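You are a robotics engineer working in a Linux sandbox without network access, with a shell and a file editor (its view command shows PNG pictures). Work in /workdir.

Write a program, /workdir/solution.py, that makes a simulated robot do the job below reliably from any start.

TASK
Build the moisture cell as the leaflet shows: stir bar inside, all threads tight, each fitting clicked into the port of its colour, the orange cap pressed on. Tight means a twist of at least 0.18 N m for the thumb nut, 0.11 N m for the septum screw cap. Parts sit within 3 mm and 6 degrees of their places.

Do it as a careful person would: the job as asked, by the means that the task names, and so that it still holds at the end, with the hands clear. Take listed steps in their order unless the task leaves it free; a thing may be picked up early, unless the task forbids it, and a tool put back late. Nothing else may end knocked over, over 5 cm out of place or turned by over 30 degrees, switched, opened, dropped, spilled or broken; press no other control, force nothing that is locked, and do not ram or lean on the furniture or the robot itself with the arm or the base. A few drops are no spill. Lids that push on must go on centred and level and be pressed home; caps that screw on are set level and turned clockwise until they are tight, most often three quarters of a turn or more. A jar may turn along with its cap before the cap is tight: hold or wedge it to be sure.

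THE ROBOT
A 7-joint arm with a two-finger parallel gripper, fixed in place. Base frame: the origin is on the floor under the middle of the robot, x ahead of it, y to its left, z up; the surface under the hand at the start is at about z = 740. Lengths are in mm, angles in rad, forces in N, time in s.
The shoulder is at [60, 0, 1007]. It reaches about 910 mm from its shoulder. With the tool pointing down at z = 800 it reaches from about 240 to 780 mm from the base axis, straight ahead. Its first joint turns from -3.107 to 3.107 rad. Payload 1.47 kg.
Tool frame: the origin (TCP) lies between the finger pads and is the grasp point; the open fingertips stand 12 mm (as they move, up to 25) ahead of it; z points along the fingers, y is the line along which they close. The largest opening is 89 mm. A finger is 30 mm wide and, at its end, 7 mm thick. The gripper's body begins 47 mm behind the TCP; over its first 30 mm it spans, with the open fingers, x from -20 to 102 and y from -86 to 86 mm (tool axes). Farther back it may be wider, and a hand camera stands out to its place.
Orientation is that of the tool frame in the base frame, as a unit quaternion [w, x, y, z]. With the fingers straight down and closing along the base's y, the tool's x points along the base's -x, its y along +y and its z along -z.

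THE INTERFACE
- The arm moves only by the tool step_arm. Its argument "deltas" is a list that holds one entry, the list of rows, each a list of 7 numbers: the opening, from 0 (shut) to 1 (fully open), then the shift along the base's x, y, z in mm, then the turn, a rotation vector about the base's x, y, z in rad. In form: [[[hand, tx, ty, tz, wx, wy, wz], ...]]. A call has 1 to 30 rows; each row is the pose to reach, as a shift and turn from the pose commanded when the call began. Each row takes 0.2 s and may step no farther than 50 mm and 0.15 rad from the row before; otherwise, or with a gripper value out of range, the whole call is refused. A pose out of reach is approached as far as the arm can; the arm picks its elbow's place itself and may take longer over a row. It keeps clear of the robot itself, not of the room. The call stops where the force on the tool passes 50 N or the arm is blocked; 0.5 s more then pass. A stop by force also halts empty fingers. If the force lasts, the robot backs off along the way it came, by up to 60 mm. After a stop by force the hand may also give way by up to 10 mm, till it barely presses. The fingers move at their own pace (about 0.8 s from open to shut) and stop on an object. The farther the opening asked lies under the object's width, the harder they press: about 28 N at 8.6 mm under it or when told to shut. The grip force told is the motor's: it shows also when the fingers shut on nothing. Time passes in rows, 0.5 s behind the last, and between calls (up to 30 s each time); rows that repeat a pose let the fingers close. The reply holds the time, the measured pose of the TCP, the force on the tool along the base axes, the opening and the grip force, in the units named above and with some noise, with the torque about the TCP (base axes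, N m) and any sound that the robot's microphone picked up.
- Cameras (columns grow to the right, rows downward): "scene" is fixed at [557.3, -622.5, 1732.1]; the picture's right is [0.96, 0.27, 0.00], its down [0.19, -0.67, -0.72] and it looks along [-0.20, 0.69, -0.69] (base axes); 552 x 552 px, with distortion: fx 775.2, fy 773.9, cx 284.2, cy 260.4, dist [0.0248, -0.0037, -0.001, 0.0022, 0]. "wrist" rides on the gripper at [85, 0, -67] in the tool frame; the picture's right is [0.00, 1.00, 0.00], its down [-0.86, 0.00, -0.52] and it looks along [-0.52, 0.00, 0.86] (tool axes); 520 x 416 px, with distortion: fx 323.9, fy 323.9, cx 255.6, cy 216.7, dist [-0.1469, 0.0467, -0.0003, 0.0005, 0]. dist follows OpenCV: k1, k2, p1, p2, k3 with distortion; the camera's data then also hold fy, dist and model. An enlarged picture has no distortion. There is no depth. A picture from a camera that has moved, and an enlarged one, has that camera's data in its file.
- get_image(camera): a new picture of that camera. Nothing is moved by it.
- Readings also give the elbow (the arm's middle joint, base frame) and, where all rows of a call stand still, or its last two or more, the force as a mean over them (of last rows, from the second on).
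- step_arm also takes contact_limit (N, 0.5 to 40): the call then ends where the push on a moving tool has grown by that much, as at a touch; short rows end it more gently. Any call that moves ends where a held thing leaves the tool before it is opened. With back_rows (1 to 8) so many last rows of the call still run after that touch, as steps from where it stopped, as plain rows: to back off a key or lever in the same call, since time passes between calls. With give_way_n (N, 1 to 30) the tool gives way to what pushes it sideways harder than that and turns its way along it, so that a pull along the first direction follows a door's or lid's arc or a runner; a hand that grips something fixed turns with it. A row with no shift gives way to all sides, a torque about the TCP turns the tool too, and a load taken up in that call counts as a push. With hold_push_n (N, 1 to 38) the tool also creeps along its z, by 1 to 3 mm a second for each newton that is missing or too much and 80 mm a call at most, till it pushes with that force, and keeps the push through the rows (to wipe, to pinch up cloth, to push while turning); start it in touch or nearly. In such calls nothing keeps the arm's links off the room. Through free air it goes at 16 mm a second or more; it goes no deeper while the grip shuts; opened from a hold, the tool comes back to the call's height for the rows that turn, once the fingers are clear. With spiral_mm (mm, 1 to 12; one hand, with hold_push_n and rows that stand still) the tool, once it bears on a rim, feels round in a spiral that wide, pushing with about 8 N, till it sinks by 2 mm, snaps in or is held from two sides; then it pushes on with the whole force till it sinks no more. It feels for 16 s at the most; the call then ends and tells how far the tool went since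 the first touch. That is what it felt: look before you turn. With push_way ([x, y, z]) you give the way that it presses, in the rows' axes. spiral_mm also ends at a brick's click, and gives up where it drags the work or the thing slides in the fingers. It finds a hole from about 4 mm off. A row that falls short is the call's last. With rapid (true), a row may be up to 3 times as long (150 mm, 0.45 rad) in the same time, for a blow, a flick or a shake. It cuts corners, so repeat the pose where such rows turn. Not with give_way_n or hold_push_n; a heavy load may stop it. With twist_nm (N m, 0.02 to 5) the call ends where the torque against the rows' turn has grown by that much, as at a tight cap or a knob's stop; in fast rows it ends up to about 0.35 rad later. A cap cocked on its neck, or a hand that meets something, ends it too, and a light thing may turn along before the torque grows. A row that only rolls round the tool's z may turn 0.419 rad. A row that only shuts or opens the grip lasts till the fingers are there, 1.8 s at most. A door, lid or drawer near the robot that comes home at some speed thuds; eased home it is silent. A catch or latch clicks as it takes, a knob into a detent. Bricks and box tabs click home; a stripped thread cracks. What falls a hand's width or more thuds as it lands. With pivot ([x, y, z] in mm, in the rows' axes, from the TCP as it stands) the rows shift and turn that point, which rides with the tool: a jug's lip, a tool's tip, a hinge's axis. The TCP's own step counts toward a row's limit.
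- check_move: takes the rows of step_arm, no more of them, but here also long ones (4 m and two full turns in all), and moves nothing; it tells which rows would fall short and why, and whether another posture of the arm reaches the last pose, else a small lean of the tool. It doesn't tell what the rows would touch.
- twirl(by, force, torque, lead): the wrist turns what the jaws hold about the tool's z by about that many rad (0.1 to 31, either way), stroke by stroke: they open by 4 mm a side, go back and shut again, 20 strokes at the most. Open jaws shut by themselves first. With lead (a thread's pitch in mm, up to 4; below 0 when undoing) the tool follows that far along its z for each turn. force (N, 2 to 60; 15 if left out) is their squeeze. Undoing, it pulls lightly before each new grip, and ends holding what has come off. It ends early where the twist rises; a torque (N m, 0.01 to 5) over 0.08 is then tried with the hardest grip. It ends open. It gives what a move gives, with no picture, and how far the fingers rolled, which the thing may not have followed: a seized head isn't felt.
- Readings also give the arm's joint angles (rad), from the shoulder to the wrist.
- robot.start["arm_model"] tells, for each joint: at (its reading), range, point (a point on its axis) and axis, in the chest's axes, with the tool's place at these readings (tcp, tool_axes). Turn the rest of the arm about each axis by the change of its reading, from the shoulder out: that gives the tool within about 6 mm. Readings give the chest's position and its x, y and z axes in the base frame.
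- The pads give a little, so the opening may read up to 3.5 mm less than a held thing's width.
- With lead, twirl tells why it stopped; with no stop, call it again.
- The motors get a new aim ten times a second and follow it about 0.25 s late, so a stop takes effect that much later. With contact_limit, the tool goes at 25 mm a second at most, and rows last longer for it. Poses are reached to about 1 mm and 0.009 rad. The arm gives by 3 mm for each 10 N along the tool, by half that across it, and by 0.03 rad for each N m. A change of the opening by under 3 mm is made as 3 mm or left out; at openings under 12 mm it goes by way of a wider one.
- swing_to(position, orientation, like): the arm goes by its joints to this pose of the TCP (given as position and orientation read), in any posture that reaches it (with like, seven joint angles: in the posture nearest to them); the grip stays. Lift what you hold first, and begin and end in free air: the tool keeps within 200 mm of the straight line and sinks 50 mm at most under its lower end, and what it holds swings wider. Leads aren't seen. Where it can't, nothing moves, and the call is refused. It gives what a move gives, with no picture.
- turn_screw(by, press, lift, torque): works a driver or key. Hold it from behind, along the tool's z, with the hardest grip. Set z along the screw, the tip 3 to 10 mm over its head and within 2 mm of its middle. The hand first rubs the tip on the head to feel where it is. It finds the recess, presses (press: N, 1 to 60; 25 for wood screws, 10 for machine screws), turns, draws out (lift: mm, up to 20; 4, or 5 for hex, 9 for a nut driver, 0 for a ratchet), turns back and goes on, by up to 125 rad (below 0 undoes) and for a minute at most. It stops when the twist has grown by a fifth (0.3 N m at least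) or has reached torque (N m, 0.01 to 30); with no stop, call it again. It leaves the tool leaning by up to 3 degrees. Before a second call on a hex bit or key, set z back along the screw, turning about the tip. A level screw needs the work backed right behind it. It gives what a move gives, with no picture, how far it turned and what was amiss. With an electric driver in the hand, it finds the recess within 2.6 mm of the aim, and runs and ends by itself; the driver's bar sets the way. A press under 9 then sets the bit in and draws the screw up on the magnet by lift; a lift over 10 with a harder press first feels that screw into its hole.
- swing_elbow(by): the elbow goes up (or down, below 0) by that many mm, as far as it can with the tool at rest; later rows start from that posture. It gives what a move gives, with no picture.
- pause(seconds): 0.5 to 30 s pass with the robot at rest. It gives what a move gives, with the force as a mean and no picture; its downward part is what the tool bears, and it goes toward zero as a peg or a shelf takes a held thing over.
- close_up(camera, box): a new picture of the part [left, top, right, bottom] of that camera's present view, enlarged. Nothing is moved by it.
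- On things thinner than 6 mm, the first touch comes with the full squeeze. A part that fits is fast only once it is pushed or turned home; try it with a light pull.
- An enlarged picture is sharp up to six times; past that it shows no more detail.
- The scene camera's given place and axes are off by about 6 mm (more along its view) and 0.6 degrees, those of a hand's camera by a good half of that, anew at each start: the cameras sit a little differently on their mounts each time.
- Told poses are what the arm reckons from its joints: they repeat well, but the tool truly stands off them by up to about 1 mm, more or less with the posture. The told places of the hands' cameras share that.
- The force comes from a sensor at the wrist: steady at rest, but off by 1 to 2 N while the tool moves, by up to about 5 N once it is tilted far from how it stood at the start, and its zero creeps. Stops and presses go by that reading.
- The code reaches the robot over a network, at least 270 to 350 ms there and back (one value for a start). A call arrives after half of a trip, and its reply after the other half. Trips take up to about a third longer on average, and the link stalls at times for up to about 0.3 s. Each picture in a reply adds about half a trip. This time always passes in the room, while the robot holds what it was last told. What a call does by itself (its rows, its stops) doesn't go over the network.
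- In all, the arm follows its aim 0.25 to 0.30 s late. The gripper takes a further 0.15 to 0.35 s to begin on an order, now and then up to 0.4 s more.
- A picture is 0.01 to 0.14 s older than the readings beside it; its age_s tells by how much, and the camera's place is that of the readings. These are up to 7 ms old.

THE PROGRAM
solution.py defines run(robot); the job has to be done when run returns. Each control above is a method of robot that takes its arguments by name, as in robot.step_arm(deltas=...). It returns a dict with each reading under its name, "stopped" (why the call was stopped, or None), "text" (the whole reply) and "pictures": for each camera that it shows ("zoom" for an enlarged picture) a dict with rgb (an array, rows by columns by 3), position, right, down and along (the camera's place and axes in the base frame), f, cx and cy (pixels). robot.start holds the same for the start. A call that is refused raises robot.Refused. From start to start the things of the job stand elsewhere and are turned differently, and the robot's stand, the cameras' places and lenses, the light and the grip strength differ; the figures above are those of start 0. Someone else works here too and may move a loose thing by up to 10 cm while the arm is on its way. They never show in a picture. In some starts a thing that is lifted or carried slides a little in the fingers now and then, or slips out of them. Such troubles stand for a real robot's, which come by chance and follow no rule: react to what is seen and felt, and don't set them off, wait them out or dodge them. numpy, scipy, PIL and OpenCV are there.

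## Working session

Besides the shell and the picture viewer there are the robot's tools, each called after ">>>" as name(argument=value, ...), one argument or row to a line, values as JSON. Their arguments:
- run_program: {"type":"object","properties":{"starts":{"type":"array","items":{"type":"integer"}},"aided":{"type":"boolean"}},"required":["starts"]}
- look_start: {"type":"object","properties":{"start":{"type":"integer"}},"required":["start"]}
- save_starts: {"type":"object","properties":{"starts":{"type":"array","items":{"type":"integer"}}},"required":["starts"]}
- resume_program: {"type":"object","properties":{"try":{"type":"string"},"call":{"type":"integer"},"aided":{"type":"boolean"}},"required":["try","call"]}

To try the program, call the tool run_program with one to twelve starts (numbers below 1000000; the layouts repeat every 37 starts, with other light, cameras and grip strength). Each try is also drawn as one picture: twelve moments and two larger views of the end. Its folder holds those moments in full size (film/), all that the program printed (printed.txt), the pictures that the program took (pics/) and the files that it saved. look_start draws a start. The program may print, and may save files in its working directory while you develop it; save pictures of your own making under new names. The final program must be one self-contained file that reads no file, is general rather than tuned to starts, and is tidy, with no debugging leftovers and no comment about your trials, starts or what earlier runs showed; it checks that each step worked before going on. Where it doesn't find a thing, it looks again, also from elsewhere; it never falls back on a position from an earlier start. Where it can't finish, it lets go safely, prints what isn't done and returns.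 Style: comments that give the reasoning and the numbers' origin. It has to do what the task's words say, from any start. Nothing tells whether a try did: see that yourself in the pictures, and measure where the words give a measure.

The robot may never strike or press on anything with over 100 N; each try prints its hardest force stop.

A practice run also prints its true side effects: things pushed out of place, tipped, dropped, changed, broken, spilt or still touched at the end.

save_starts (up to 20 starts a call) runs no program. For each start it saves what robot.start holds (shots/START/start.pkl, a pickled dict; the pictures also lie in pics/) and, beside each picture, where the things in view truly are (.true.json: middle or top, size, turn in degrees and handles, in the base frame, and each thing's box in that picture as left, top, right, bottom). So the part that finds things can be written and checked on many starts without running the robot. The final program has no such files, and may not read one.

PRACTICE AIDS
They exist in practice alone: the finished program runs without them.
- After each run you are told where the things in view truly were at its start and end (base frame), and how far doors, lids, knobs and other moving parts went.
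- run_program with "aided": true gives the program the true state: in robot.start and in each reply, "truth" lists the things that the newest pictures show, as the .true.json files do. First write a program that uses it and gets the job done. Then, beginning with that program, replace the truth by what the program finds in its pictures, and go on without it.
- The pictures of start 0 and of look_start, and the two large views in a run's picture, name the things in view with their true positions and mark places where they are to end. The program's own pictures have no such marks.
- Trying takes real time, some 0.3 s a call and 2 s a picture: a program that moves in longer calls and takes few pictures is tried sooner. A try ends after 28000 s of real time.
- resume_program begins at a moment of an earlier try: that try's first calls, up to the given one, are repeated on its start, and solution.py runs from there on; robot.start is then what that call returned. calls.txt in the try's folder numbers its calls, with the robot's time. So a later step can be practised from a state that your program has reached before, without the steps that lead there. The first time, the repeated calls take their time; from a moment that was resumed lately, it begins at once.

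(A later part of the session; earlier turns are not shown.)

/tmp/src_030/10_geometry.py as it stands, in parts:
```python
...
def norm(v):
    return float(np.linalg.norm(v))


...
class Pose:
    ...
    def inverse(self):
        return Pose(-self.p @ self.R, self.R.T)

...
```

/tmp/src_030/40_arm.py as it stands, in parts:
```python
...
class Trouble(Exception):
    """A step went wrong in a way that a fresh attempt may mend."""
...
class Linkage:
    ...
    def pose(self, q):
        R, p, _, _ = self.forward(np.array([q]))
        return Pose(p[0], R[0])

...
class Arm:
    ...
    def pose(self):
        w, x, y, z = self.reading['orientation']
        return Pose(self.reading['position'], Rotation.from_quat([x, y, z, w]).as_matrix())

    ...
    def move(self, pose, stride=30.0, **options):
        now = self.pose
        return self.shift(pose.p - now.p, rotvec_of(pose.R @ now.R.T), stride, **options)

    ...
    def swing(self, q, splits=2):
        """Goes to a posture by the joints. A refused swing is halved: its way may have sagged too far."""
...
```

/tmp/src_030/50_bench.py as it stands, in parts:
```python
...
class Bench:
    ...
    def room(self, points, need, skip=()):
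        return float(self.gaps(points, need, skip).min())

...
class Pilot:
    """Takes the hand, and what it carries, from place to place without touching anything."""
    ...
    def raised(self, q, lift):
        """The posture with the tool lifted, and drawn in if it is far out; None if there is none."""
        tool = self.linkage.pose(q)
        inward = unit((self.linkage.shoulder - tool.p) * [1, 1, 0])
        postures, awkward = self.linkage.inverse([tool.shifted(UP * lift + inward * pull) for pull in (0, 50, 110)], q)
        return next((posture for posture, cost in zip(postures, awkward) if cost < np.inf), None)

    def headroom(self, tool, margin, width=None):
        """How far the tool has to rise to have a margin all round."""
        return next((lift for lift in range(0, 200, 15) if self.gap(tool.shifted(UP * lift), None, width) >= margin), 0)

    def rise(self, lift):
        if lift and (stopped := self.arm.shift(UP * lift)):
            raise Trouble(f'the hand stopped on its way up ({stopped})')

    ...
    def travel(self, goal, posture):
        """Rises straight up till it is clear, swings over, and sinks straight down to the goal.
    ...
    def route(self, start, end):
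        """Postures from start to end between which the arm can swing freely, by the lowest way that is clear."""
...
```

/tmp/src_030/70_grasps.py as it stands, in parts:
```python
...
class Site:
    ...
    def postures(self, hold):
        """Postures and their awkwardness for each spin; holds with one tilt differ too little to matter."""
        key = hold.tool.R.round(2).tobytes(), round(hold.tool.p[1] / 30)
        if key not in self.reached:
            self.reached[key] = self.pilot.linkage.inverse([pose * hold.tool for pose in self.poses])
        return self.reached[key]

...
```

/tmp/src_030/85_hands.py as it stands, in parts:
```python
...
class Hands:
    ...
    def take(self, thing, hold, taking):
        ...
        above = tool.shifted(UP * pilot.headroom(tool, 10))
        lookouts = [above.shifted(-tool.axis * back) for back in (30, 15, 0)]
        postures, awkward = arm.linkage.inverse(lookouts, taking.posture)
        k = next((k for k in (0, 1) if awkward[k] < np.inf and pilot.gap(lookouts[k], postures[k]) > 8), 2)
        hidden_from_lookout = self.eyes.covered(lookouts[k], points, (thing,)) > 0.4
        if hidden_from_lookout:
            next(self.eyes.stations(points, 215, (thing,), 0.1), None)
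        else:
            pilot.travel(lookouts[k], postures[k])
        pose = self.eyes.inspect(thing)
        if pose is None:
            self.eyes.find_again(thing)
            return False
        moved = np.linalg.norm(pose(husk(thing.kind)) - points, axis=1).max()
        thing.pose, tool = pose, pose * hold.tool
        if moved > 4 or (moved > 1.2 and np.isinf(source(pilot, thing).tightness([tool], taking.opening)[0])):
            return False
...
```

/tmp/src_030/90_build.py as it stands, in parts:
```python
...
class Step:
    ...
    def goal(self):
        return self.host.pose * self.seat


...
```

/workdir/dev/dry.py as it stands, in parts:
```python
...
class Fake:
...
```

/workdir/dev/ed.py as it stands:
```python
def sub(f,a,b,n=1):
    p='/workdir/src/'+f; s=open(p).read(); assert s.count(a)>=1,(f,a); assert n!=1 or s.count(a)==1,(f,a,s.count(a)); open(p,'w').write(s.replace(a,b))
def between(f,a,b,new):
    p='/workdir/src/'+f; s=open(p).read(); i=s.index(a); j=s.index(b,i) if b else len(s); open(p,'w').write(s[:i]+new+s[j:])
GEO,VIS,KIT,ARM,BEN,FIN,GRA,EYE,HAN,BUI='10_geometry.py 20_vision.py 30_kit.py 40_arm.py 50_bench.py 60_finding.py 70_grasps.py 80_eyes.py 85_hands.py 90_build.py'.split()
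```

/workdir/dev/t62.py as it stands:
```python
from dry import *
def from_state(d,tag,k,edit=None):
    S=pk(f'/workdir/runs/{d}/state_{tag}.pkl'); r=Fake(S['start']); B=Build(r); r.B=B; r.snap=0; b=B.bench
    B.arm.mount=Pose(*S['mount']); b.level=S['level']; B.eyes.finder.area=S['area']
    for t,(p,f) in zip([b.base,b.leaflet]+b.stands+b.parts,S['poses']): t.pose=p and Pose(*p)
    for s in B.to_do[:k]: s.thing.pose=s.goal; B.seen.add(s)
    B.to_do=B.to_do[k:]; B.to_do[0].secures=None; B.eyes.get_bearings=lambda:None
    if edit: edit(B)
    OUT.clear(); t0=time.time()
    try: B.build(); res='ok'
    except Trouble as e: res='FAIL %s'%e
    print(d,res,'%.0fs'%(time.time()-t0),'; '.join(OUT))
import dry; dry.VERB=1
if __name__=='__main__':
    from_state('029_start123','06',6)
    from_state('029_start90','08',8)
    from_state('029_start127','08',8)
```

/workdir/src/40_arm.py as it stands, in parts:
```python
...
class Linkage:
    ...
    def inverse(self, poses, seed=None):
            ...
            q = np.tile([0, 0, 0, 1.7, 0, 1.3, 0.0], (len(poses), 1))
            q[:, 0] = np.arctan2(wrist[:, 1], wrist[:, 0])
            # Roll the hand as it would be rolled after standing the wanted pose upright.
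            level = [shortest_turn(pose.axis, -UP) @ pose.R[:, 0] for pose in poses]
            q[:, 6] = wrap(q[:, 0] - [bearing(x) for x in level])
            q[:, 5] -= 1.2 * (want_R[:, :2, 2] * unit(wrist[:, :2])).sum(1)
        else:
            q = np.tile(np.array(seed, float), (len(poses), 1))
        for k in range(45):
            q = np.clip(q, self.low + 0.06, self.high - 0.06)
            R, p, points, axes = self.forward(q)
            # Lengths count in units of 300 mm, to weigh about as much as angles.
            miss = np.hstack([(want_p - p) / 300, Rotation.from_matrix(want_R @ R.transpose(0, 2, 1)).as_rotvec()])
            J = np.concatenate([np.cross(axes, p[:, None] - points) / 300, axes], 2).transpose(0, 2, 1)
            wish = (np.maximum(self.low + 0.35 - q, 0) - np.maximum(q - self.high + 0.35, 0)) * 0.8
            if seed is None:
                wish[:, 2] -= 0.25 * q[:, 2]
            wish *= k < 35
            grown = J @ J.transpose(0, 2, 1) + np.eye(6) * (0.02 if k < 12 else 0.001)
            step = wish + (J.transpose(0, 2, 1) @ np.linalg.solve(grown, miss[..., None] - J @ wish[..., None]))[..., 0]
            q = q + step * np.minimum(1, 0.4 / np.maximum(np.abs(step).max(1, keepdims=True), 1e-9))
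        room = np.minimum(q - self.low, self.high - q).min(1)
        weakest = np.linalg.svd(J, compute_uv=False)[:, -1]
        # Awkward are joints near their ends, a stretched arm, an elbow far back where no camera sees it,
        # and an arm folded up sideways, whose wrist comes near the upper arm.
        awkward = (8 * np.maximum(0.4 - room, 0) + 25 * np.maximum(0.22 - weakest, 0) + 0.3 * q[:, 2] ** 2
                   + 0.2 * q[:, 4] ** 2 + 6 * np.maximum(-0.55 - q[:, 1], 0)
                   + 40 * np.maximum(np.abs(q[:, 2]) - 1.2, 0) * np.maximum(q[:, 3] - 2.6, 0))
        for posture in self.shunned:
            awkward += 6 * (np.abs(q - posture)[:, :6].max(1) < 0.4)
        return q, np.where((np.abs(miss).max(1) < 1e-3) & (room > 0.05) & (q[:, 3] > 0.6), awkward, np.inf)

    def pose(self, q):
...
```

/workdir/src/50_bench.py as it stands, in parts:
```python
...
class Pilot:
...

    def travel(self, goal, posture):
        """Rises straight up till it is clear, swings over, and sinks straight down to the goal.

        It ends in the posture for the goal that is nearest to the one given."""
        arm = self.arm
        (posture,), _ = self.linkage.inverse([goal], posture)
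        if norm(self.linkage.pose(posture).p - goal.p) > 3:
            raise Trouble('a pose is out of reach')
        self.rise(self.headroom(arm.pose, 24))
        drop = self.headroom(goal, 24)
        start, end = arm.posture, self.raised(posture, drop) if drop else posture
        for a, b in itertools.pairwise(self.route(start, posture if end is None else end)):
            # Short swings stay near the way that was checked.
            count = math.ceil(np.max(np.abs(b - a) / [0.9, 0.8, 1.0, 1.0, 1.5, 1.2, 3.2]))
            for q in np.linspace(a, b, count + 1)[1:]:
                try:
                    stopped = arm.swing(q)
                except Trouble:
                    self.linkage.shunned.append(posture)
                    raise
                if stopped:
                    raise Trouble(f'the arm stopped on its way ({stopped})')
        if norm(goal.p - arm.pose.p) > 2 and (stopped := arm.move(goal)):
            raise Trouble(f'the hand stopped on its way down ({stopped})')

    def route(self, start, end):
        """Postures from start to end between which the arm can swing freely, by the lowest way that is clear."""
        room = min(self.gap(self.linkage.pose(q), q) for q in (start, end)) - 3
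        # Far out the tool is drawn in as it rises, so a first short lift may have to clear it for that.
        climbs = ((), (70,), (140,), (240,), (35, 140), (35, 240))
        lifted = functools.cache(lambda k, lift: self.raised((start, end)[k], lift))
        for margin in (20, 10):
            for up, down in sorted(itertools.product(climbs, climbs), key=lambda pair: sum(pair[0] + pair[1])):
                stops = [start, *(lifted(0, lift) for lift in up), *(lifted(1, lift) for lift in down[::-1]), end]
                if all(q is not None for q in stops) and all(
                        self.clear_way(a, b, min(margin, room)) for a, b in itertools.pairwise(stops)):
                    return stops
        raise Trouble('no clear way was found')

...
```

```bash
cd /workdir/dev; cat > t63.py <<'E'
from t62 import *
import dry
SW=[]
_sw=Fake.swing_to
def sw(s,position,orientation,like):
    SW.extend(np.linspace(s.q,like,5)); return _sw(s,position,orientation,like)
Fake.swing_to=sw
for a in sys.argv[1:]:
    d,tag=a.split('/'); SW.clear(); from_state(d,tag,int(tag)); Q=np.array(SW)
    fold=np.maximum(np.abs(Q[:,2])-.7,0)*np.maximum(Q[:,3]-2.6,0); print('   fold %.3f'%fold.max(),Q[fold.argmax()],'max q3',Q[np.abs(Q[:,2]).argmax()],'max q4',Q[Q[:,3].argmax()])
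E
python t63.py 030_start154/08 | sed -e 's/HIT[^;]*;//g' | cut -c1-300
cat > _e.py <<'E'
from ed import *
sub(ARM,'''            wish = (np.maximum(self.low + 0.35 - q, 0) - np.maximum(q - self.high + 0.35, 0)) * 0.8
            if seed is None:
                wish[:, 2] -= 0.25 * q[:, 2]
            wish *= k < 35
''','''            # The spare joint keeps the others off their ends, and else the elbow where it began. Swivelling
            # would hardly open a folded elbow, and only bring the forearm against the shoulder.
            wish = (np.maximum(self.low + 0.35 - q, 0) - np.maximum(q - self.high + 0.35, 0)) * 0.8
            wish[:, 2] += 0.25 * (swivel - q[:, 2])
            wish[:, 3] = 0
            wish *= k < 35
''')
sub(ARM,'''        for k in range(45):
''','''        swivel = q[0, 2]
        for k in range(45):
''')
between(ARM,'''        # Awkward are joints near their ends''','''        for posture in self.shunned''','''        fold = np.maximum(np.abs(q[:, 2]) - 0.7, 0) * np.maximum(q[:, 3] - 2.6, 0)
        # Awkward are joints near their ends, a stretched arm, an elbow far back where no camera sees it,
        # and an arm that is folded up sideways.
        awkward = (8 * np.maximum(0.4 - room, 0) + 25 * np.maximum(0.22 - weakest, 0) + 0.3 * q[:, 2] ** 2
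                   + 0.2 * q[:, 4] ** 2 + 6 * np.maximum(-0.55 - q[:, 1], 0) + 40 * fold)
''')
sub(ARM,'''        return q, np.where((np.abs(miss).max(1) < 1e-3) & (room > 0.05) & (q[:, 3] > 0.6), awkward, np.inf)
''','''        reached = (np.abs(miss).max(1) < 1e-3) & (room > 0.05) & (q[:, 3] > 0.6) & (fold < 0.08)
        return q, np.where(reached, awkward, np.inf)
''')
between(BEN,'    def travel(','    def route(','''    def travel(self, goal, like):
        """Rises straight up till it is clear, swings over, and sinks straight down to the goal.

        It ends in the posture for the goal that is nearest to the one given."""
        arm = self.arm
        (posture,), _ = self.linkage.inverse([goal], like)
        if norm(self.linkage.pose(posture).p - goal.p) > 3:
            raise Trouble('a pose is out of reach')
        self.rise(self.headroom(arm.pose, 24))
        drop = self.headroom(goal, 24)
        start, end = arm.posture, self.raised(posture, drop) if drop else posture
        for a, b in itertools.pairwise(self.route(start, posture if end is None else end)):
            # Short swings stay near the way that was checked.
            count = math.ceil(np.max(np.abs(b - a) / [0.9, 0.8, 1.0, 1.0, 1.5, 1.2, 3.2]))
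            for q in np.linspace(a, b, count + 1)[1:]:
                try:
                    stopped = arm.swing(q)
                except Trouble:
                    self.linkage.shunned.append(like)
                    raise
                if stopped:
                    raise Trouble(f'the arm stopped on its way ({stopped})')
        if norm(goal.p - arm.pose.p) > 2 and (stopped := arm.move(goal)):
            raise Trouble(f'the hand stopped on its way down ({stopped})')

''')
sub(HAN,'pilot.travel(lookouts[k], postures[k])','pilot.travel(lookouts[k], taking.posture)',2)
E
python _e.py; python t63.py 030_start154/08 029_start90/08 030_start160/06| sed -e 's/HIT[^;]*;//g' | cut -c1-300; grep -B12 -m1 "TROUBLE the hand stopped" ../runs/030_start154/log.txt | cut -c1-170; grep -h "^# TROUBLE" ../runs/030*/log.txt | sort | uniq -c
```

```text
030_start154 ok 20s dryube 3.3+2.2; siedge 2.0+0.0; oracap 0.7+0.0; dostip 1.1+0.0;  eleode 1.1+0.0;  porper 3.0+1.4; draube 2.0+0.0; HIT load/glass cell in drain tube -10.3
   fold 0.224 [-0.57  0.26  1.48  2.89  0.71 -0.49  2.49] max q3 [-1.05  0.51  2.18  2.41  2.09 -0.71  1.08] max q4 [-0.57  0.26  1.48  2.89  0.71 -0.49  2.49]
030_start154 ok 23s dryube 3.3+2.2; siedge 2.0+0.0; oracap 0.7+0.0; dostip 1.1+0.0;  eleode 1.1+0.0;  porper 3.0+1.4; draube 2.0+0.0; HIT load/glass cell in drain tube -10.3
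   fold 0.197 [-0.52  0.15  1.38  2.89  0.49 -0.42  2.71] max q3 [-0.78  0.79  2.21  2.17  2.04 -1.18  1.02] max q4 [-0.07  0.17  0.88  2.89  0.32 -0.48  2.84]
029_start90 ok 43s park drying tube; dryube 3.2+0.0; siedge 5.9+4.5;  oracap 0.9+0.0; dostip 2.3+0.0;   eleode 1.1+0.3;  park port stopper; porper 3.0+0.0; draube 2.4+0.0; HIT load/glass cell in drain tube -10.3
   fold 0.000 [ 0.76 -0.23 -0.12  2.05 -0.03  1.32 -2.48] max q3 [-0.05 -0.23  0.52  2.84  0.4   0.33  2.71] max q4 [ 0.21 -0.23  0.23  2.87  0.23  0.31  2.82]
030_start160 ok 22s septum 6.6+1.7; sepcap 0.9+0.0; dryube 3.2+2.6; siedge 2.0+0.0; oracap 0.7+0.0; dostip 2.3+0.1;   eleode 2.3+0.0;   porper 3.3+0.0; draube 3.2+0.0; HIT load/glass cell in drain tube -10.3
   fold 0.000 [ 0.77  0.04  0.03  1.69  0.    1.41 -2.35] max q3 [ 0.9   0.49  0.81  1.92 -0.53  0.74 -2.79] max q4 [ 1.24  0.22  0.    2.3   0.    0.62 -1.52]
100 swing_to {} t 196.4 p [364.8, 401.2, 915.7] F [0.1, -0.2, 0.0] T [0.01, 0.02, 0.01] w 30.5 0.0 q [0.909, 0.166, 0.014, 1.99, -0.005, 0.988, 0.173] dq 0.01 6.8s
101 swing_to {} t 199.6 p [307.7, 383.2, 914.4] F [0.2, 0.0, -0.2] T [-0.01, 0.03, 0.01] w 30.5 0.1 q [0.991, 0.014, 0.005, 2.183, -0.002, 0.941, 2.115] dq 0.01 6.9s
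102 swing_to {} t 200.9 p [307.4, 382.4, 843.6] F [0.0, -0.4, -0.2] T [0.04, -0.01, 0.0] w 30.5 0.1 q [0.983, 0.133, 0.014, 2.267, -0.003, 0.742, 2.126] dq 0.01 2.8s
103 close_up None
# inspect lid [ 0.05 -0.55  0.  ] 0.83 0.8
104 step_arm (1, array([  0.34,   0.22,  -0.18, -29.38,   0.  ,   0.  ,   0.  ]), {}) t 202.7 p [307.9, 383.0, 814.8] F [0.2, -0.3, -0.1] T [0.04, 0.02, 0.01] w 30.5 0.0 
105 step_arm (1, array([ 0.34, -0.15, -0.41, -0.29,  0.  ,  0.  ,  0.  ]), {}) t 203.8 p [307.6, 382.8, 815.0] F [-0.1, -0.3, -0.3] T [0.03, -0.02, 0.01] w 30.5 0.0 2.2s
106 step_arm (7, array([  0.34,  -0.  ,  -0.  , -30.78,   0.  ,   0.  ,   0.  ]), {'contact_limit': 4.0}) t 206.1 p [307.6, 382.5, 783.9] F [0.1, -0.1, -0.1] T [0.01, 0.0
107 step_arm (2, array([0., 0., 0., 0., 0., 0., 0.]), {}) t 207.9 p [307.6, 382.5, 783.9] F [0.01, -0.19, -0.08] T [0.05, -0.06, -0.01] w 16.1 27.6 5.1s
108 close_up None
# in hand [-0.27  0.03 -0.29] [-0. -0. -0.] 0.88
109 step_arm (2, array([ 0.,  0.,  0., 60.,  0.,  0.,  0.]), {}) t 210.1 p [307.0, 381.8, 843.3] F [0.1, -0.1, -0.7] T [0.0, 0.03, 0.01] w 0.0 21.0 stopped in row 2: the 
# TROUBLE the hand stopped on its way up (stopped in row 2: the held thing left the tool; the commanded pose is now the measured one)
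      6 # TROUBLE swing_to was refused: it found no way there; nothing moved
      1 # TROUBLE the hand stopped on its way up (stopped in row 2: the held thing left the tool; the commanded pose is now the measured one)
```

```bash
cd /workdir/dev; cat > t64.py <<'E'
from t62 import *
_tr=Pilot.travel; _ro=Pilot.route; N=[0]
def tr(s,goal,like):
    N[0]+=1
    if N[0]<=3: print('travel like',like,'->',*s.linkage.inverse([goal],like))
    return _tr(s,goal,like)
def ro(s,a,b):
    r=_ro(s,a,b)
    if N[0]<=3:
        for q in r: print('    ',q,s.linkage.pose(q).p)
    return r
Pilot.travel=tr; Pilot.route=ro
from_state('030_start154','08',8)
E
python t64.py | cut -c1-200
```

```text
travel like [ 0.17  0.33  0.63  2.87  0.32 -0.62  2.81] -> [[-0.07  0.17  0.88  2.89  0.32 -0.48  2.84]] [6.16]
     [ 1.55  0.14  0.01  1.66 -0.    1.34 -1.58] [  66.18  520.32 1040.77]
     [ 0.05 -0.64  0.79  2.76  1.04  0.42  2.39] [362.66 268.1  939.7 ]
     [-0.07  0.17  0.88  2.89  0.32 -0.48  2.84] [362.66 268.1  799.7 ]
travel like [ 0.93  0.34 -0.    2.41  0.21 -0.59 -0.1 ] -> [[ 0.94  0.25 -0.    2.41  0.26 -0.5  -0.15]] [1.36]
     [-0.52  0.15  1.38  2.89  0.49 -0.42  2.71] [362.66 268.1  814.7 ]
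     [-0.78  0.79  2.21  2.17  2.04 -1.18  1.02] [ 362.66  268.1  1054.7 ]
     [ 0.78 -0.11  0.02  2.24 -0.46  0.03  0.47] [ 450.09  450.23 1107.31]
     [ 0.96  0.17 -0.    2.39  0.35 -0.42 -0.23] [450.09 450.23 967.31]
travel like [0.85 0.52 0.   1.41 0.   1.22 2.43] -> [[0.85 0.51 0.   1.37 0.   1.26 2.43]] [0.]
     [ 0.96  0.15 -0.    2.39  0.39 -0.39 -0.26] [450.09 450.23 976.31]
     [0.85 0.53 0.   1.11 0.   1.51 2.43] [ 464.06  464.22 1042.71]
     [0.85 0.51 0.   1.33 0.   1.3  2.43] [464.06 464.22 972.71]
030_start154 ok 23s dryube 3.3+2.2; siedge 2.0+0.0; oracap 0.7+0.0; dostip 1.1+0.0; HIT load/glass cell in dosing tip -10.3; eleode 1.1+0.0; HIT load/glass cell in electrode -10.3; porper 3.0+1.4; dra
```

```bash
cd /workdir/dev; cat > _e.py <<'E'
from ed import *
sub(ARM,"fold = np.maximum(np.abs(q[:, 2]) - 0.7, 0)","fold = np.maximum(np.abs(q[:, 2]) - 0.3, 0)")
sub(ARM,"(fold < 0.08)","(fold < 0.15)")
sub(ARM,"room = np.minimum(q - self.low, self.high - q).min(1)","room = np.minimum(q - self.low, self.high - q)")
sub(ARM,"8 * np.maximum(0.4 - room, 0) + 25","8 * np.maximum(0.4 - room, 0).sum(1) + 25")
sub(ARM,"(room > 0.05)","(room.min(1) > 0.05)")
E
python _e.py; sed -i 's/np.abs(Q\[:,2\])-.7/np.abs(Q[:,2])-.3/' t63.py; python t64.py | cut -c1-200 | head -9; ls ../runs/030*/state_00.pkl | sed -e 's,../runs/,,' -e 's,/state_00.pkl,/00,' > /tmp/l; ls ../runs/029*/state_00.pkl | sed -e 's,../runs/,,' -e 's,/state_00.pkl,/00,' | grep -v "t90\|t127\|t123" >> /tmp/l; (python t63.py $(sed -n '1~2p' /tmp/l) > /tmp/dA.txt 2>&1 &); python t63.py $(sed -n '2~2p' /tmp/l) > /tmp/dB.txt 2>&1; sleep 30; cat /tmp/dA.txt /tmp/dB.txt | sed -e 's/HIT [a-z]*\/glass[^;]*;*//g' -e 's/[a-z]* [0-9]\.[0-9]+0\.[0-9];*//g' -e 's/  */ /g' | cut -c1-260
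```

```text
travel like [ 0.72  0.26 -0.    2.91 -0.01 -0.61 -0.  ] -> [[ 0.71 -0.09 -0.    3.01 -0.03 -0.36  0.01]] [4.76]
     [ 1.55  0.14  0.01  1.66 -0.    1.34 -1.58] [  66.18  520.32 1040.77]
     [ 0.71 -0.09 -0.    3.01 -0.03 -0.36  0.01] [342.81 250.29 824.64]
travel like [ 1.2   0.87 -0.    1.12 -0.87  1.65 -0.99] -> [[ 1.21  0.84 -0.    1.09 -0.87  1.69 -1.04]] [0.15]
     [ 0.72  0.01 -0.    2.95 -0.02 -0.4   0.01] [355.22 261.42 814.7 ]
     [ 0.73 -0.58 -0.01  2.86  0.    0.28 -0.01] [355.22 261.42 954.7 ]
     [ 1.22  0.82 -0.    0.87 -0.9   1.86 -1.22] [ 450.07  478.19 1047.31]
     [ 1.21  0.82 -0.    1.05 -0.88  1.74 -1.09] [450.07 478.19 977.31]
travel like [0.85 0.52 0.   1.41 0.   1.22 2.43] -> [[0.85 0.51 0.   1.37 0.   1.26 2.43]] [0.]
030_start148 ok 40s thunut 2.4+2.6; park port stopper; 
 fold 0.000 [ 1.06 -0.41 -0.01 2.15 -0. 1.4 -2.08] max q3 [ 1.06 -0.41 -0.01 2.15 -0. 1.4 -2.08] max q4 [ 1.06 -0.19 0. 2.75 0. 0.58 2.16]
030_start153 ok 34s park sieve cartridge; thunut 2.4+2.2; HIT hand/drying tube in sieve cartridge -1.0; porper 3.0+2.4; 
 fold 0.000 [ 1.15 -0.43 0. 1.99 0. 1.57 -1.99] max q3 [-0.3 0.8 0. 1.43 0.31 0.87 1.65] max q4 [ 1.01 0.01 0. 2.56 0. 0.56 -0.26]
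030_start156 ok 31s seaing 3.4+2.2; 
 fold 0.000 [ 1.29 0.06 0.01 1.54 0. 1.55 -1.84] max q3 [ 1.29 0.06 0.01 1.54 0. 1.55 -1.84] max q4 [ 0.75 0.12 -0. 2.64 -0.04 -0.8 0.02]
030_start159 ok 42s park drying tube; 
 fold 0.000 [ 0.95 -0.25 -0.36 2.04 -0.09 1.34 -2.52] max q3 [ 0.95 -0.25 -0.36 2.04 -0.09 1.34 -2.52] max q4 [-0.07 -0.03 0. 2.72 0. -0.53 -0. ]
030_start162 ok 40s park thumb nut; HIT hand/septum screw cap in dosing tip -0.3; 
 fold 0.000 [-1.77 -1.16 0.81 2.14 0.78 1.89 2.07] max q3 [-1.77 -1.16 0.81 2.14 0.78 1.89 2.07] max q4 [ 0.53 -0.21 -0. 2.65 0. 0.7 -1.33]
030_start165 ok 30s porper 6.0+1.1; 
 fold 0.000 [ 0.52 0.01 0.07 1.75 -0. 1.38 -2.54] max q3 [ 0.52 0.01 0.07 1.75 -0. 1.38 -2.54] max q4 [ 1.09 -0.21 0. 2.66 0. 0.7 -1.82]
029_start112 ok 53s park port stopper; park thumb nut; dryube 3.2+1.6; 
 fold 0.000 [ 0.76 -0.23 -0.1 2.03 -0.02 1.33 -2.48] max q3 [ 0.76 -0.23 -0.1 2.03 -0.02 1.33 -2.48] max q4 [-0.47 -0.34 0. 2.94 -0.62 0.71 -0.89]
029_start115 ok 30s HIT hand/septum screw cap in dosing tip -0.3; 
 fold 0.000 [ 1.36 -0.85 -0.81 2.08 -0.58 1.7 -2.46] max q3 [ 1.36 -0.85 -0.81 2.08 -0.58 1.7 -2.46] max q4 [ 1.17 0.02 -0. 2.55 0. 0.56 2.65]
029_start121 ok 36s 
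 fold 0.000 [ 1.22 -0.74 -0.56 2.02 -0.37 1.76 -2.43] max q3 [ 1.22 -0.74 -0.56 2.02 -0.37 1.76 -2.43] max q4 [ 1.13 -0.07 -0. 2.67 -0. 0.54 2.58]
029_start126 ok 39s park drying tube; 
 fold 0.000 [ 0.8 0.12 0.22 1.4 -0.03 1.63 -2.12] max q3 [ 0.8 0.12 0.22 1.4 -0.03 1.63 -2.12] max q4 [ 1.03 -0.04 -0. 2.65 -0. 0.53 2.46]
029_start130 ok 46s dryube 5.0+2.4; porper 3.0+2.0; 
 fold 0.000 [ 0.72 -0.21 0.02 1.94 0.01 1.41 -2.4 ] max q3 [0.15 0.73 0.12 1. 1.18 2.05 1.28] max q4 [ 0.64 -0.08 -0. 2.52 0. 0.7 -0.77]
030_start150 ok 59s seaing 3.4+2.7; park drying tube; park port stopper; 
 fold 0.000 [ 1.39 -0.79 -0.89 2.09 -0.59 1.61 -2.49] max q3 [ 1.39 -0.79 -0.89 2.09 -0.59 1.61 -2.49] max q4 [ 0.87 -0.29 0. 2.73 0. 0.7 2.68]
030_start154 ok 39s park thumb nut; park thumb nut; porper 3.0+1.4; 
 fold 0.000 [ 1.55 0.14 0.01 1.66 -0. 1.34 -1.58] max q3 [1.32 0.95 0.02 1.27 0.33 0.36 2.63] max q4 [ 0.71 -0.09 -0. 3.01 -0.03 -0.36 0.01]
030_start157 ok 39s park drying tube; HIT hand/septum screw cap in dosing tip -0.3; HIT hand/septum screw cap in electrode -0.3; 
 fold 0.000 [ 1.42 -0.34 0.01 2.18 0.01 1.3 -1.71] max q3 [ 0.63 0.87 -0.99 1.39 0.74 1.27 2.75] max q4 [ 1.08 -0.01 -0. 2.59 -0. 0.56 -2.47]
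030_start160 ok 46s park septum; drag [541.83 460.14 767.68] [-0.14 -0.14 -0.98] [-49.5 49.5 0. ]; HIT hand/septum in glass cell -3.8; park seal ring; dryube 3.2+2.6; HIT hand/septum screw cap in dosing tip -0.3; HIT hand/septum screw cap in electrode -0.3; 
 fold 0.000 [ 0.77 0.04 0.03 1.69 0. 1.41 -2.35] max q3 [ 1. 0.77 0.04 1.51 -0.05 -0.12 0.02] max q4 [0.41 0.09 0. 2.47 0. 0.58 0.91]
030_start164 ok 77s park thumb nut; park drying tube; siedge 6.9+3.9; HIT hand/drying tube in sieve cartridge -1.1; HIT hand/septum screw cap in dosing tip -0.3; park port stopper; 
 fold 0.000 [ 1.7 -0.28 0.02 2.12 0.01 1.3 -1.43] max q3 [ 1.12 0.27 -0.11 2.17 -0.21 1.04 2.69] max q4 [ 0.4 -0.23 -0. 2.87 0.09 0.3 -0.23]
030_start201 ok 69s park thumb nut; park drying tube; siedge 6.9+3.9; HIT hand/drying tube in sieve cartridge -1.1; HIT hand/septum screw cap in dosing tip -0.3; park port stopper; 
 fold 0.000 [ 1.12 -0.01 0.01 1.83 0. 1.31 -2.02] max q3 [0.55 0.39 0.02 2.01 0.51 0.48 2.06] max q4 [ 0.4 -0.23 -0. 2.87 0.09 0.3 -0.22]
029_start114 ok 28s park thumb nut; 
 fold 0.000 [ 1.08 -0.56 -0.44 2.17 -0.23 1.49 -2.41] max q3 [ 1.08 -0.56 -0.44 2.17 -0.23 1.49 -2.41] max q4 [ 0.82 0.51 0.02 2.73 0.57 -1.07 0.06]
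029_start118 ok 53s park septum screw cap; park drying tube; siedge 2.0+1.2; HIT hand/septum screw cap in dosing tip -0.3; 
 fold 0.000 [ 0.75 0.04 0.03 1.71 0. 1.39 -2.36] max q3 [ 0.75 0.04 0.03 1.71 0. 1.39 -2.36] max q4 [ 0.01 0.23 -0.01 2.72 -0.48 -0.82 0.1 ]
029_start124 ok 45s 
 fold 0.005 [ 0.65 -0.33 0.39 2.65 0.69 -0.2 -0.44] max q3 [-1.46 0.28 1.45 2.49 -0.09 0.09 2.72] max q4 [ 1.02 -0.11 0.01 2.74 0.43 -0.5 -0.25]
029_start129 ok 49s lidlid 2.4+1.5; park drying tube; HIT hand/drying tube in sieve cartridge -1.0; 
 fold 0.000 [-0.9 -0.13 -0.01 1.95 -0. 1.32 2.23] max q3 [ 0.3 0.47 -0.14 1.47 -1.03 2.1 2.13] max q4 [-0.42 -0.4 0. 2.93 -0. 0.61 -2.41]
```

```bash
cd /workdir; cat src/10_geometry.py | sed -n 12,230p
```

```text
EX, EY, UP = np.eye(3)


# ---------------------------------------------------------------- geometry

def unit(v):
    v = np.asarray(v, float)
    return v / np.maximum(np.linalg.norm(v, axis=-1, keepdims=True), 1e-12)


def norm(v):
    return float(np.linalg.norm(v))


def wrap(angle):
    return (angle + math.pi) % (2 * math.pi) - math.pi


def turn(rotvec):
    return cv2.Rodrigues(np.asarray(rotvec, float))[0]


def rotvec_of(R):
    return Rotation.from_matrix(R).as_rotvec()


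def heading(angle):
    return np.array([math.cos(angle), math.sin(angle), 0.0])


def bearing(v):
    return math.atan2(v[1], v[0])


def angle_between(a, b):
    return math.atan2(norm(np.cross(a, b)), float(np.dot(a, b)))


def shortest_turn(a, b):
    """The smallest rotation that takes direction a to direction b."""
    return turn(unit(np.cross(a, b)) * angle_between(a, b))


class Pose:
    """A rigid placement: R holds the frame's axes as columns, p is its origin."""

    def __init__(self, p=(0, 0, 0), R=None):
        self.p = np.array(p, float)
        self.R = np.eye(3) if R is None else np.array(R, float)

    def __call__(self, points):
        return np.asarray(points, float) @ self.R.T + self.p

    def __mul__(self, other):
        return Pose(self(other.p), self.R @ other.R)

    def local(self, points):
        return (np.asarray(points, float) - self.p) @ self.R

    def inverse(self):
        return Pose(-self.p @ self.R, self.R.T)

    def shifted(self, shift):
        return Pose(self.p + shift, self.R)

    def turned(self, R, about):
        return Pose(about + R @ (self.p - about), R @ self.R)

    @property
    def axis(self):
        return self.R[:, 2]

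    @property
    def yaw(self):
        return bearing(self.R[:, 0])


def upright(p, yaw=0.0):
    return Pose(p, turn(UP * yaw))


class Lathe:
    """A solid of revolution about its z: outer and inner outlines as (height, radius), rising.

    A clear one hides nothing; on a smooth one the bends of the outline don't show as rims."""

    def __init__(self, outer, inner=None, at=(0, 0, 0), clear=False, smooth=False):
        self.outer = np.array(outer, float)
        self.inner = None if inner is None else np.array(inner, float)
        self.at = np.array(at, float)
        self.clear, self.smooth = clear, smooth
        self.low, self.high = self.outer[0, 0], self.outer[-1, 0]
        self.radius = self.outer[:, 1].max()
        through = inner is not None and self.inner[0, 0] == self.low and self.inner[-1, 0] == self.high
        self.bore = self.inner[:, 1].min() if through else -np.inf

    def edges(self, eye, spacing):
        """Points and tangents of the rims and of the flanks that the eye sees edge-on."""
        eye = eye - self.at
        points, tangents = [], []
        for h, r in [*(self.outer[[0, -1]] if self.smooth else self.outer), *(() if self.inner is None else self.inner)]:
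            n = int(np.clip(2 * math.pi * r / spacing, 12, 120))
            a = (np.arange(n) + 0.5) * 2 * math.pi / n
            points.append(np.column_stack([r * np.cos(a), r * np.sin(a), np.full(n, h)]))
            tangents.append(np.column_stack([-np.sin(a), np.cos(a), np.zeros(n)]))
        for (h0, r0), (h1, r1) in zip(self.outer, self.outer[1:]):
            if h1 - h0 < 2.5 and not self.smooth:
                continue
            cosine = (r0 + (r1 - r0) / (h1 - h0) * (eye[2] - h0)) / max(math.hypot(*eye[:2]), 1e-6)
            if abs(cosine) < 1:
                n = int(np.clip((h1 - h0) / spacing, 2, 40))
                for side in (-1, 1):
                    out = heading(bearing(eye) + side * math.acos(cosine))
                    a, b = out * r0 + UP * h0, out * r1 + UP * h1
                    points.append(a + np.outer((np.arange(n) + 0.5) / n, b - a))
                    tangents.append(np.tile(unit(b - a), (n, 1)))
        return np.vstack(points) + self.at, np.vstack(tangents)

    def holds(self, points, margin):
        q = points - self.at
        h, r = q[..., 2], np.hypot(q[..., 0], q[..., 1])
        inside = (h > self.low + margin) & (h < self.high - margin)
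        inside &= r < np.interp(h, *self.outer.T) - margin
        if self.inner is not None:
            inside &= r > np.interp(h, *self.inner.T, left=-1, right=-1) + margin
        return inside

    def distance(self, points):
        """Distance to the stack of cylinders that enclose the outer outline, less a bore right through."""
        q = points - self.at
        h, r = q[..., 2], np.hypot(q[..., 0], q[..., 1])
        best = np.full(h.shape, np.inf)
        for (h0, r0), (h1, r1) in zip(self.outer, self.outer[1:]):
            if h1 > h0:
                a, b = np.maximum(r - max(r0, r1), self.bore - r), np.maximum(h0 - h, h - h1)
                best = np.minimum(best, np.hypot(np.maximum(a, 0), np.maximum(b, 0))
                                  + np.minimum(np.maximum(a, b), 0))
        return best

    def extent(self, way):
        """How far it reaches in a direction."""
        return float((self.outer @ [way[2], math.hypot(*way[:2])]).max() + self.at @ way)

    def corners(self):
        r = self.radius
        return np.array(list(itertools.product((-r, r), (-r, r), (self.low, self.high)))) + self.at


class Block:
    """A box, given by its spans along x, y and z."""
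    clear = False

    def __init__(self, x, y, z):
        self.spans = np.array([sorted(x), sorted(y), sorted(z)], float)
        self.middle = self.spans.mean(1)
        self.half = (self.spans[:, 1] - self.spans[:, 0]) / 2

    def edges(self, eye, spacing):
        points, tangents = [], []
        for k in range(3):
            i, j = (k + 1) % 3, (k + 2) % 3
            n = int(min(2 * self.half[k] / spacing, 40))
            for a, b in itertools.product(self.spans[i], self.spans[j]):
                line = np.zeros((n, 3))
                line[:, k] = self.spans[k, 0] + (np.arange(n) + 0.5) / max(n, 1) * 2 * self.half[k]
                line[:, i], line[:, j] = a, b
                points.append(line)
                tangents.append(np.tile(np.eye(3)[k], (n, 1)))
        return np.vstack(points), np.vstack(tangents)

    def holds(self, points, margin):
        return (np.abs(points - self.middle) < self.half - margin).all(-1)

    def distance(self, points):
        d = np.abs(points - self.middle) - self.half
        return np.linalg.norm(np.maximum(d, 0), axis=-1) + np.minimum(d.max(-1), 0)

    def extent(self, way):
        return float(self.middle @ way + self.half @ np.abs(way))

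    def corners(self):
        return np.array(list(itertools.product(*self.spans)))


def hidden(points, eye, solids):
    """Which of the points an opaque solid hides from the eye (all in the solids' frame)."""
    rays = unit(eye - points)
    covered = np.zeros(len(points), bool)
    for solid in solids:
        if solid.clear:
            continue
        # Walk each ray only over the stretch where it crosses the solid's bounding box.
        corners = solid.corners()
        with np.errstate(divide='ignore', invalid='ignore'):
            a, b = (corners[0] - points) / rays, (corners[-1] - points) / rays
        enter = np.maximum(np.nanmax(np.minimum(a, b), axis=1), 0.3)
        leave = np.minimum(np.nanmin(np.maximum(a, b), axis=1), np.linalg.norm(eye - points, axis=1))
        k = np.flatnonzero((leave > enter) & ~covered)
        if len(k):
            share = np.linspace(0, 1, 40) ** 1.5
            steps = enter[k, None] + (leave - enter)[k, None] * share
            covered[k] = solid.holds(points[k, None] + steps[..., None] * rays[k, None], 0.05).any(1)
    return covered


def outline(solids, pose, eye, spacing):
    """The edge points and tangents of a thing, in its own frame, that it doesn't hide itself."""
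    own_eye = pose.local(eye)
    points, tangents = (np.vstack(column) for column in zip(*(solid.edges(own_eye, spacing) for solid in solids)))
    keep = ~hidden(points, own_eye, solids)
    return points[keep], tangents[keep]
```

```bash
cd /workdir; cat src/20_vision.py
```

```text
# ---------------------------------------------------------------- pictures and model fitting

# Hue (degrees), saturation and brightness of the kit's colours, with the bench taken as neutral and 1.
ANY = (-999, 999)
SHADES = {'red': ((-12, 12), (0.4, 1), (0.4, 9)), 'brick': ((0, 18), (0.4, 1), (0.4, 9)),
          'orange': ((13, 34), (0.5, 1), (0.5, 9)), 'tan': ((22, 44), (0.18, 0.72), (0.45, 9)),
          'yellow': ((42, 62), (0.55, 1), (0.5, 9)), 'green': ((110, 155), (0.35, 1), (0.25, 9)),
          'blue': ((205, 245), (0.4, 1), (0.25, 9)), 'black': (ANY, (0, 0.4), (0, 0.78)),
          'grey': (ANY, (0, 0.16), (0.45, 1.7)), 'light': (ANY, (0, 0.16), (0.9, 9)),
          'pale': (ANY, (0, 0.16), (1.15, 9)), 'white': (ANY, (0, 0.16), (1.3, 9)),
          'dim': (ANY, (0, 0.3), (0.3, 1.15)), 'dark': (ANY, (0, 0.4), (0, 0.9))}


class View:
    """One picture with its camera, as told and as corrected."""

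    def __init__(self, picture):
        self.rgb = np.asarray(picture['rgb'], np.float32)
        self.size = np.array(self.rgb.shape[1::-1])
        self.focal = np.array([picture['f'], picture.get('fy', picture['f'])])
        self.centre = np.array([picture['cx'], picture['cy']])
        self.lens = np.array(picture.get('dist', np.zeros(5)), float)
        axes = np.column_stack([picture['right'], picture['down'], picture['along']])
        self.told = Pose(picture['position'], Rotation.from_matrix(axes).as_matrix())
        self.camera = self.told
        self.tool = None
        self.fingers = []  # the robot's own fingers and
        self.screens = []  # whatever else may stand in the way, each as (solids, pose)
        self.bench_colour = np.median(self.rgb.reshape(-1, 3), axis=0)
        self.maps = {}
        self.explained = None  # a mask of the edges that belong to known things

    @property
    def eye(self):
        return self.camera.p

    def project(self, points, camera=None):
        q = (camera or self.camera).local(points)
        depth = np.maximum(q[..., 2], 1e-3)
        x, y = np.clip(q[..., 0] / depth, -1.6, 1.6), np.clip(q[..., 1] / depth, -1.6, 1.6)
        k1, k2, p1, p2, k3 = self.lens
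        r2 = x * x + y * y
        radial = 1 + r2 * (k1 + r2 * (k2 + r2 * k3))
        bent = np.stack([x * radial + 2 * p1 * x * y + p2 * (r2 + 2 * x * x),
                         y * radial + p1 * (r2 + 2 * y * y) + 2 * p2 * x * y], -1)
        return bent * self.focal + self.centre

    def at_height(self, pixel, z):
        """Where the ray through a pixel meets the level z."""
        K = np.array([[self.focal[0], 0, self.centre[0]], [0, self.focal[1], self.centre[1]], [0, 0, 1]])
        x, y = cv2.undistortPoints(np.array([[pixel]], float), K, self.lens)[0, 0]
        ray = self.camera.R @ [x, y, 1]
        return self.eye + ray * (z - self.eye[2]) / ray[2]

    def scale(self, point):
        """Pixels per mm at a point."""
        return self.focal[0] / max(self.camera.local(point)[2], 1.0)

    def shows(self, pixels, border=2):
        return ((pixels >= border) & (pixels < self.size - 1 - border)).all(-1)

    def sees(self, points, border=2):
        """Which points are in the picture with nothing in their way."""
        seen = self.shows(self.project(points), border)
        for solids, pose in self.fingers + self.screens:
            if seen.any():
                seen[seen] = ~hidden(pose.local(points[seen]), pose.local(self.eye), solids)
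        return seen

    def covered(self, things, margin=0.0):
        """A mask of the pixels that things, as (solids, pose), take up with a margin in mm."""
        mask = np.zeros(self.rgb.shape[:2], np.uint8)
        for solids, pose in things:
            for solid in solids:
                points = pose(solid.edges(pose.local(self.eye), 8)[0])
                points = points[self.camera.local(points)[:, 2] > 15]
                if len(points) > 2:
                    rim = cv2.convexHull(np.round(self.project(points)).astype(np.int32))
                    cv2.fillConvexPoly(mask, rim, 1)
                    cv2.polylines(mask, [rim], True, 1, 1 + min(60, round(2 * margin * self.scale(points.mean(0)))))
        return mask > 0

    def balance(self, things):
        """Finds the bench's colour over the picture: a smooth surface through the pixels between things."""
        free = ~self.covered(self.fingers + things, 4)[::6, ::6]
        if free.mean() < 0.05:
            return
        v, u = np.mgrid[-1:1:self.size[1] * 1j, -1:1:self.size[0] * 1j]
        terms = np.stack([np.ones_like(u), u, v, u * u, u * v, v * v], -1)
        known, seen = terms[::6, ::6][free], np.log(cv2.blur(self.rgb, (5, 5))[::6, ::6][free] + 1)
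        miss = seen - np.median(seen, axis=0)
        for tolerance in (0.2, 0.12, 0.08):
            weighted = known.T / (1 + (miss ** 2).mean(1) / tolerance ** 2) ** 2
            surface = np.linalg.solve(weighted @ known + np.diag([0, 1, 1, 3, 3, 3]), weighted @ seen)
            miss = seen - known @ surface
        self.bench_colour = np.exp(terms @ surface)
        self.maps.clear()

    def discount(self, things):
        """Blanks the fingers and the edges of known things, so that no other model is matched to them."""
        self.explained = self.covered(self.fingers, 1).astype(np.uint8)
        for solids, pose in things:
            if self.camera.local(pose.p)[2] > 50:
                points, tangents = outline(solids, pose, self.eye, 4)
                dashes = self.project(pose(points[:, None] + tangents[:, None] * [[-2.5], [2.5]]))
                cv2.polylines(self.explained, np.round(dashes).astype(np.int32), False, 1, round(1 + 2 * self.scale(pose.p)))
        self.maps = {key: image for key, image in self.maps.items() if key[0] != 'slopes'}

    def shrunk(self, image, shrink):
        return cv2.resize(image, None, fx=1 / shrink, fy=1 / shrink, interpolation=cv2.INTER_AREA)

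    def hsv(self, shrink):
        if ('hsv', shrink) not in self.maps:
            ratio = self.shrunk((self.rgb / self.bench_colour).astype(np.float32), shrink)
            hsv = cv2.cvtColor(cv2.GaussianBlur(ratio, (0, 0), 0.6), cv2.COLOR_RGB2HSV)
            hsv[..., 0] -= 360 * (hsv[..., 0] > 300)
            self.maps['hsv', shrink] = hsv
        return self.maps['hsv', shrink]

    def shade(self, colour, shrink=1):
        """How well (0 to 1) each pixel has a colour."""
        if (colour, shrink) not in self.maps:
            (low, high), hsv = np.transpose(SHADES[colour]), self.hsv(shrink)
            outside = np.maximum(low - hsv, hsv - high) / [6, 0.12, 0.2]
            self.maps[colour, shrink] = np.clip(1 - outside, 0, 1).prod(-1).astype(np.float32)
        return self.maps[colour, shrink]

    def slopes(self, shrink):
        """For eight directions, how clearly (0 to 1) an edge with that normal passes each pixel."""
        if ('slopes', shrink) not in self.maps:
            smooth = cv2.GaussianBlur(toned(self.shrunk(self.rgb, shrink)), (0, 0), 0.9)
            gx, gy = (cv2.Sobel(smooth, cv2.CV_32F, dx, 1 - dx) / 3 for dx in (1, 0))
            raw = [np.sqrt(((gx * math.cos(a) + gy * math.sin(a)) ** 2).mean(-1))
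                   for a in np.arange(8) * math.pi / 8]
            # Taking off the crosswise slope discounts print, grain and edges that run another way.
            clean = [np.maximum(raw[k] - raw[(k + 4) % 8] - 1, 0) for k in range(8)]
            maps = np.array([m / (m + 9) for m in clean], np.float32)
            if self.explained is not None:
                maps *= 1 - cv2.dilate(self.shrunk(self.explained, shrink), np.ones((3, 3)))
            self.maps['slopes', shrink] = maps
        return self.maps['slopes', shrink]

    def sample(self, pixels):
        return cv2.remap(self.rgb, pixels.astype(np.float32), None, cv2.INTER_LINEAR, borderMode=cv2.BORDER_REPLICATE)

    def normals(self, points, tangents):
        """Pixels of edge points and the unit normals of the edges there."""
        pixels = self.project(points)
        along = unit(self.project(points + 0.1 * tangents) - pixels)
        return pixels, np.column_stack([-along[:, 1], along[:, 0]])


def toned(rgb):
    """Square-root tone scale: edges between two dark faces count nearly as much as bright ones."""
    return np.sqrt(np.maximum(rgb, 0) + 12) * 22


def find_edges(view, pixels, normals, reach):
    """The strongest near colour step along each normal: its offset in pixels and its height."""
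    steps = np.arange(-math.ceil(reach) - 4, math.ceil(reach) + 4.1, 0.5)
    along = normals[:, ::-1] * [1, -1]
    line = pixels[:, None] + steps[None, :, None] * normals[:, None]
    profile = toned(sum(view.sample(line + k * along[:, None]) for k in (-2, -1, 0, 1, 2)) / 5)
    slope = ndimage.gaussian_filter1d(profile, 2.0, axis=1, order=1, mode='nearest')
    strength = np.sqrt((slope ** 2).mean(-1)) * 6
    mid, before, after = strength[:, 1:-1], strength[:, :-2], strength[:, 2:]
    offsets = steps[1:-1]
    peak = (mid >= before) & (mid > after) & (np.abs(offsets) <= reach)
    best = np.argmax(peak * np.sqrt(mid) * np.exp(-(offsets / reach) ** 2), axis=1)
    k = np.arange(len(best))
    a, b, c = before[k, best], mid[k, best], after[k, best]
    fine = np.clip(0.25 * (a - c) / np.minimum(a - 2 * b + c, -1e-6), -0.25, 0.25)
    return offsets[best] + fine, b * peak[k, best]


def match_edges(view, solids, pose, reach_mm):
    """Pairs the visible model edges with the picture's: own points, found pixels, normals, weights."""
    scale = view.scale(pose.p)
    points, tangents = outline(solids, pose, view.eye, max(0.9, 4 / scale))
    pixels, normals = view.normals(pose(points), tangents @ pose.R.T)
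    keep = view.sees(pose(points), 4)
    points, pixels, normals = points[keep], pixels[keep], normals[keep]
    if not len(points):
        return points, pixels, normals, np.zeros(0)
    offsets, strength = find_edges(view, pixels, normals, max(reach_mm * scale, 1.8))
    # Grain gives steps of about 3 on this tone scale; true edges give 10 and more.
    return points, pixels + offsets[:, None] * normals, normals, np.clip((strength - 4) / 14, 0, 1)


def solve(misfit, x, weights, softness, stiffness):
    """Gauss-Newton with Cauchy weights; `stiffness` ties each unknown weakly to zero."""
    for _ in range(4):
        r = misfit(x)
        J = np.column_stack([(misfit(x + 1e-4 * e) - r) / 1e-4 for e in np.eye(len(x))])
        w = weights / (1 + (r / softness) ** 2)
        A = J.T @ (J * w[:, None]) + np.diag(stiffness)
        x = x - np.linalg.solve(A, J.T @ (w * r) + stiffness * x)
    return x


def nudged(pose, freedom, x, about):
    """The pose after moving by x along the freedoms: rows of (shift in mm, turn in rad about `about`)."""
    move = x @ freedom
    return pose.turned(turn(move[3:]), about).shifted(move[:3])


def freedoms(shifts=(), turns=()):
    """Turns are scaled to 1/30 rad a unit, so that a unit moves a part's edge by about 1 mm."""
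    return np.array([[*s, 0, 0, 0] for s in shifts] + [[0, 0, 0, *np.divide(t, 30)] for t in turns], float)


def middle_of(solids):
    corners = np.vstack([solid.corners() for solid in solids])
    return (corners.min(0) + corners.max(0)) / 2


def fit(views, solids, pose, freedom, reaches=(1.5, 0.8, 0.4, 0.3), stiffness=0.002):
    """Moves a model along its freedoms till its edges lie on those of the pictures.

    Gives the pose and the share of the model's edges that the pictures bear out."""
    start, about = pose, pose(middle_of(solids))
    x = np.zeros(len(freedom))
    stiffness = np.broadcast_to(stiffness, x.shape)
    for reach in reaches:
        pairs = [match_edges(view, solids, pose, reach) for view in views]
        weights = np.concatenate([pair[3] for pair in pairs])
        if weights.sum() < 6:
            return start, 0.0
        scales = [view.scale(about) for view in views]

        def misfit(y):
            moved = nudged(start, freedom, y, about)
            return np.concatenate([((view.project(moved(points)) - found) * normals).sum(1) / scale
                                   for view, scale, (points, found, normals, _) in zip(views, scales, pairs)])

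        pixel = np.concatenate([np.full(len(pair[3]), 1 / scale) for pair, scale in zip(pairs, scales)])
        x = solve(misfit, x, weights, np.maximum(reach / 3, 0.5 * pixel), stiffness)
        pose = nudged(start, freedom, x, about)
    close = np.abs(misfit(x)) < np.maximum(0.25, 0.9 * pixel)
    return pose, float((close * np.minimum(weights * 3, 1)).mean())


def score_map(view, solids, skin, pose, radius, grain):
    """Slides a model over a picture, up to `radius` mm either way in steps of about `grain`.

    Gives the scores (0 to 1), the pixels to a step and the share of the model that is in sight. A score
    is the clearness of the edges under the outline, lessened where the skin's colours are wrong."""
    scale = view.scale(pose(middle_of(solids)))
    shrink = max(1, int(scale * grain + 0.3))
    n = math.ceil(radius * scale / shrink)
    blank = np.zeros((2 * n + 1, 2 * n + 1), np.float32)

    def mean_of(maps, pixels):
        total = blank.copy()
        for image, (u, v) in zip(maps, np.round((pixels + 0.5) / shrink - 0.5).astype(int).tolist()):
            left, top = max(u - n, 0), max(v - n, 0)
            patch = image[top:v + n + 1, left:u + n + 1]
            top, left = top - v + n, left - u + n
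            total[top:top + patch.shape[0], left:left + patch.shape[1]] += patch
        return total / len(pixels)

    points, tangents = outline(solids, pose, view.eye, max(1.5, 2.5 * shrink / scale))
    seen = view.sees(pose(points))
    if seen.sum() < 8:
        return blank, shrink, 0.0
    share = seen.mean()
    pixels, normals = view.normals(pose(points[seen]), tangents[seen] @ pose.R.T)
    ways = np.round(np.arctan2(normals[:, 1], normals[:, 0]) * 8 / math.pi).astype(int) % 8
    scores = mean_of([view.slopes(shrink)[way] for way in ways], pixels)
    if skin:
        colours, spots = skin
        seen = view.sees(pose(spots)) & ~hidden(spots, pose.local(view.eye), solids)
        if not seen.any():
            return blank, shrink, 0.0
        scores *= mean_of([view.shade(colour, shrink) for colour in colours[seen]], view.project(pose(spots[seen]))) ** 2
    return scores, shrink, share


def sweep(view, solids, skin, pose, radius, grain):
    """The best shift of a model in pixels, its score and the share of the model that is in sight."""
    scores, shrink, share = score_map(view, solids, skin, pose, radius, grain)
    v, u = np.unravel_index(np.argmax(scores), scores.shape)
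    return (np.array([u, v], float) - len(scores) // 2) * shrink, float(scores[v, u]), share


def search(view, solids, skin, poses, radius, grain=0.5):
    """The best of some poses after sliding each on its level, and its score."""
    best, best_score = poses[0], 0.0
    for pose in poses:
        shift, score, share = sweep(view, solids, skin, pose, radius, grain)
        score *= min(1, share / 0.6)  # a thing that is mostly out of sight proves little
        if score > best_score:
            middle = pose(middle_of(solids))
            best = pose.shifted(view.at_height(view.project(middle) + shift, middle[2]) - middle)
            best_score = score
    return best, best_score


def evidence(views, solids, skin, pose, slack=1.5):
    """How well all views that have a thing in sight bear its pose out (0 to 1)."""
    scores, shares = np.transpose([sweep(view, solids, skin, pose, slack, slack / 2)[1:] for view in views])
    return float(scores @ shares ** 2 / max(shares @ shares, 0.4))
```

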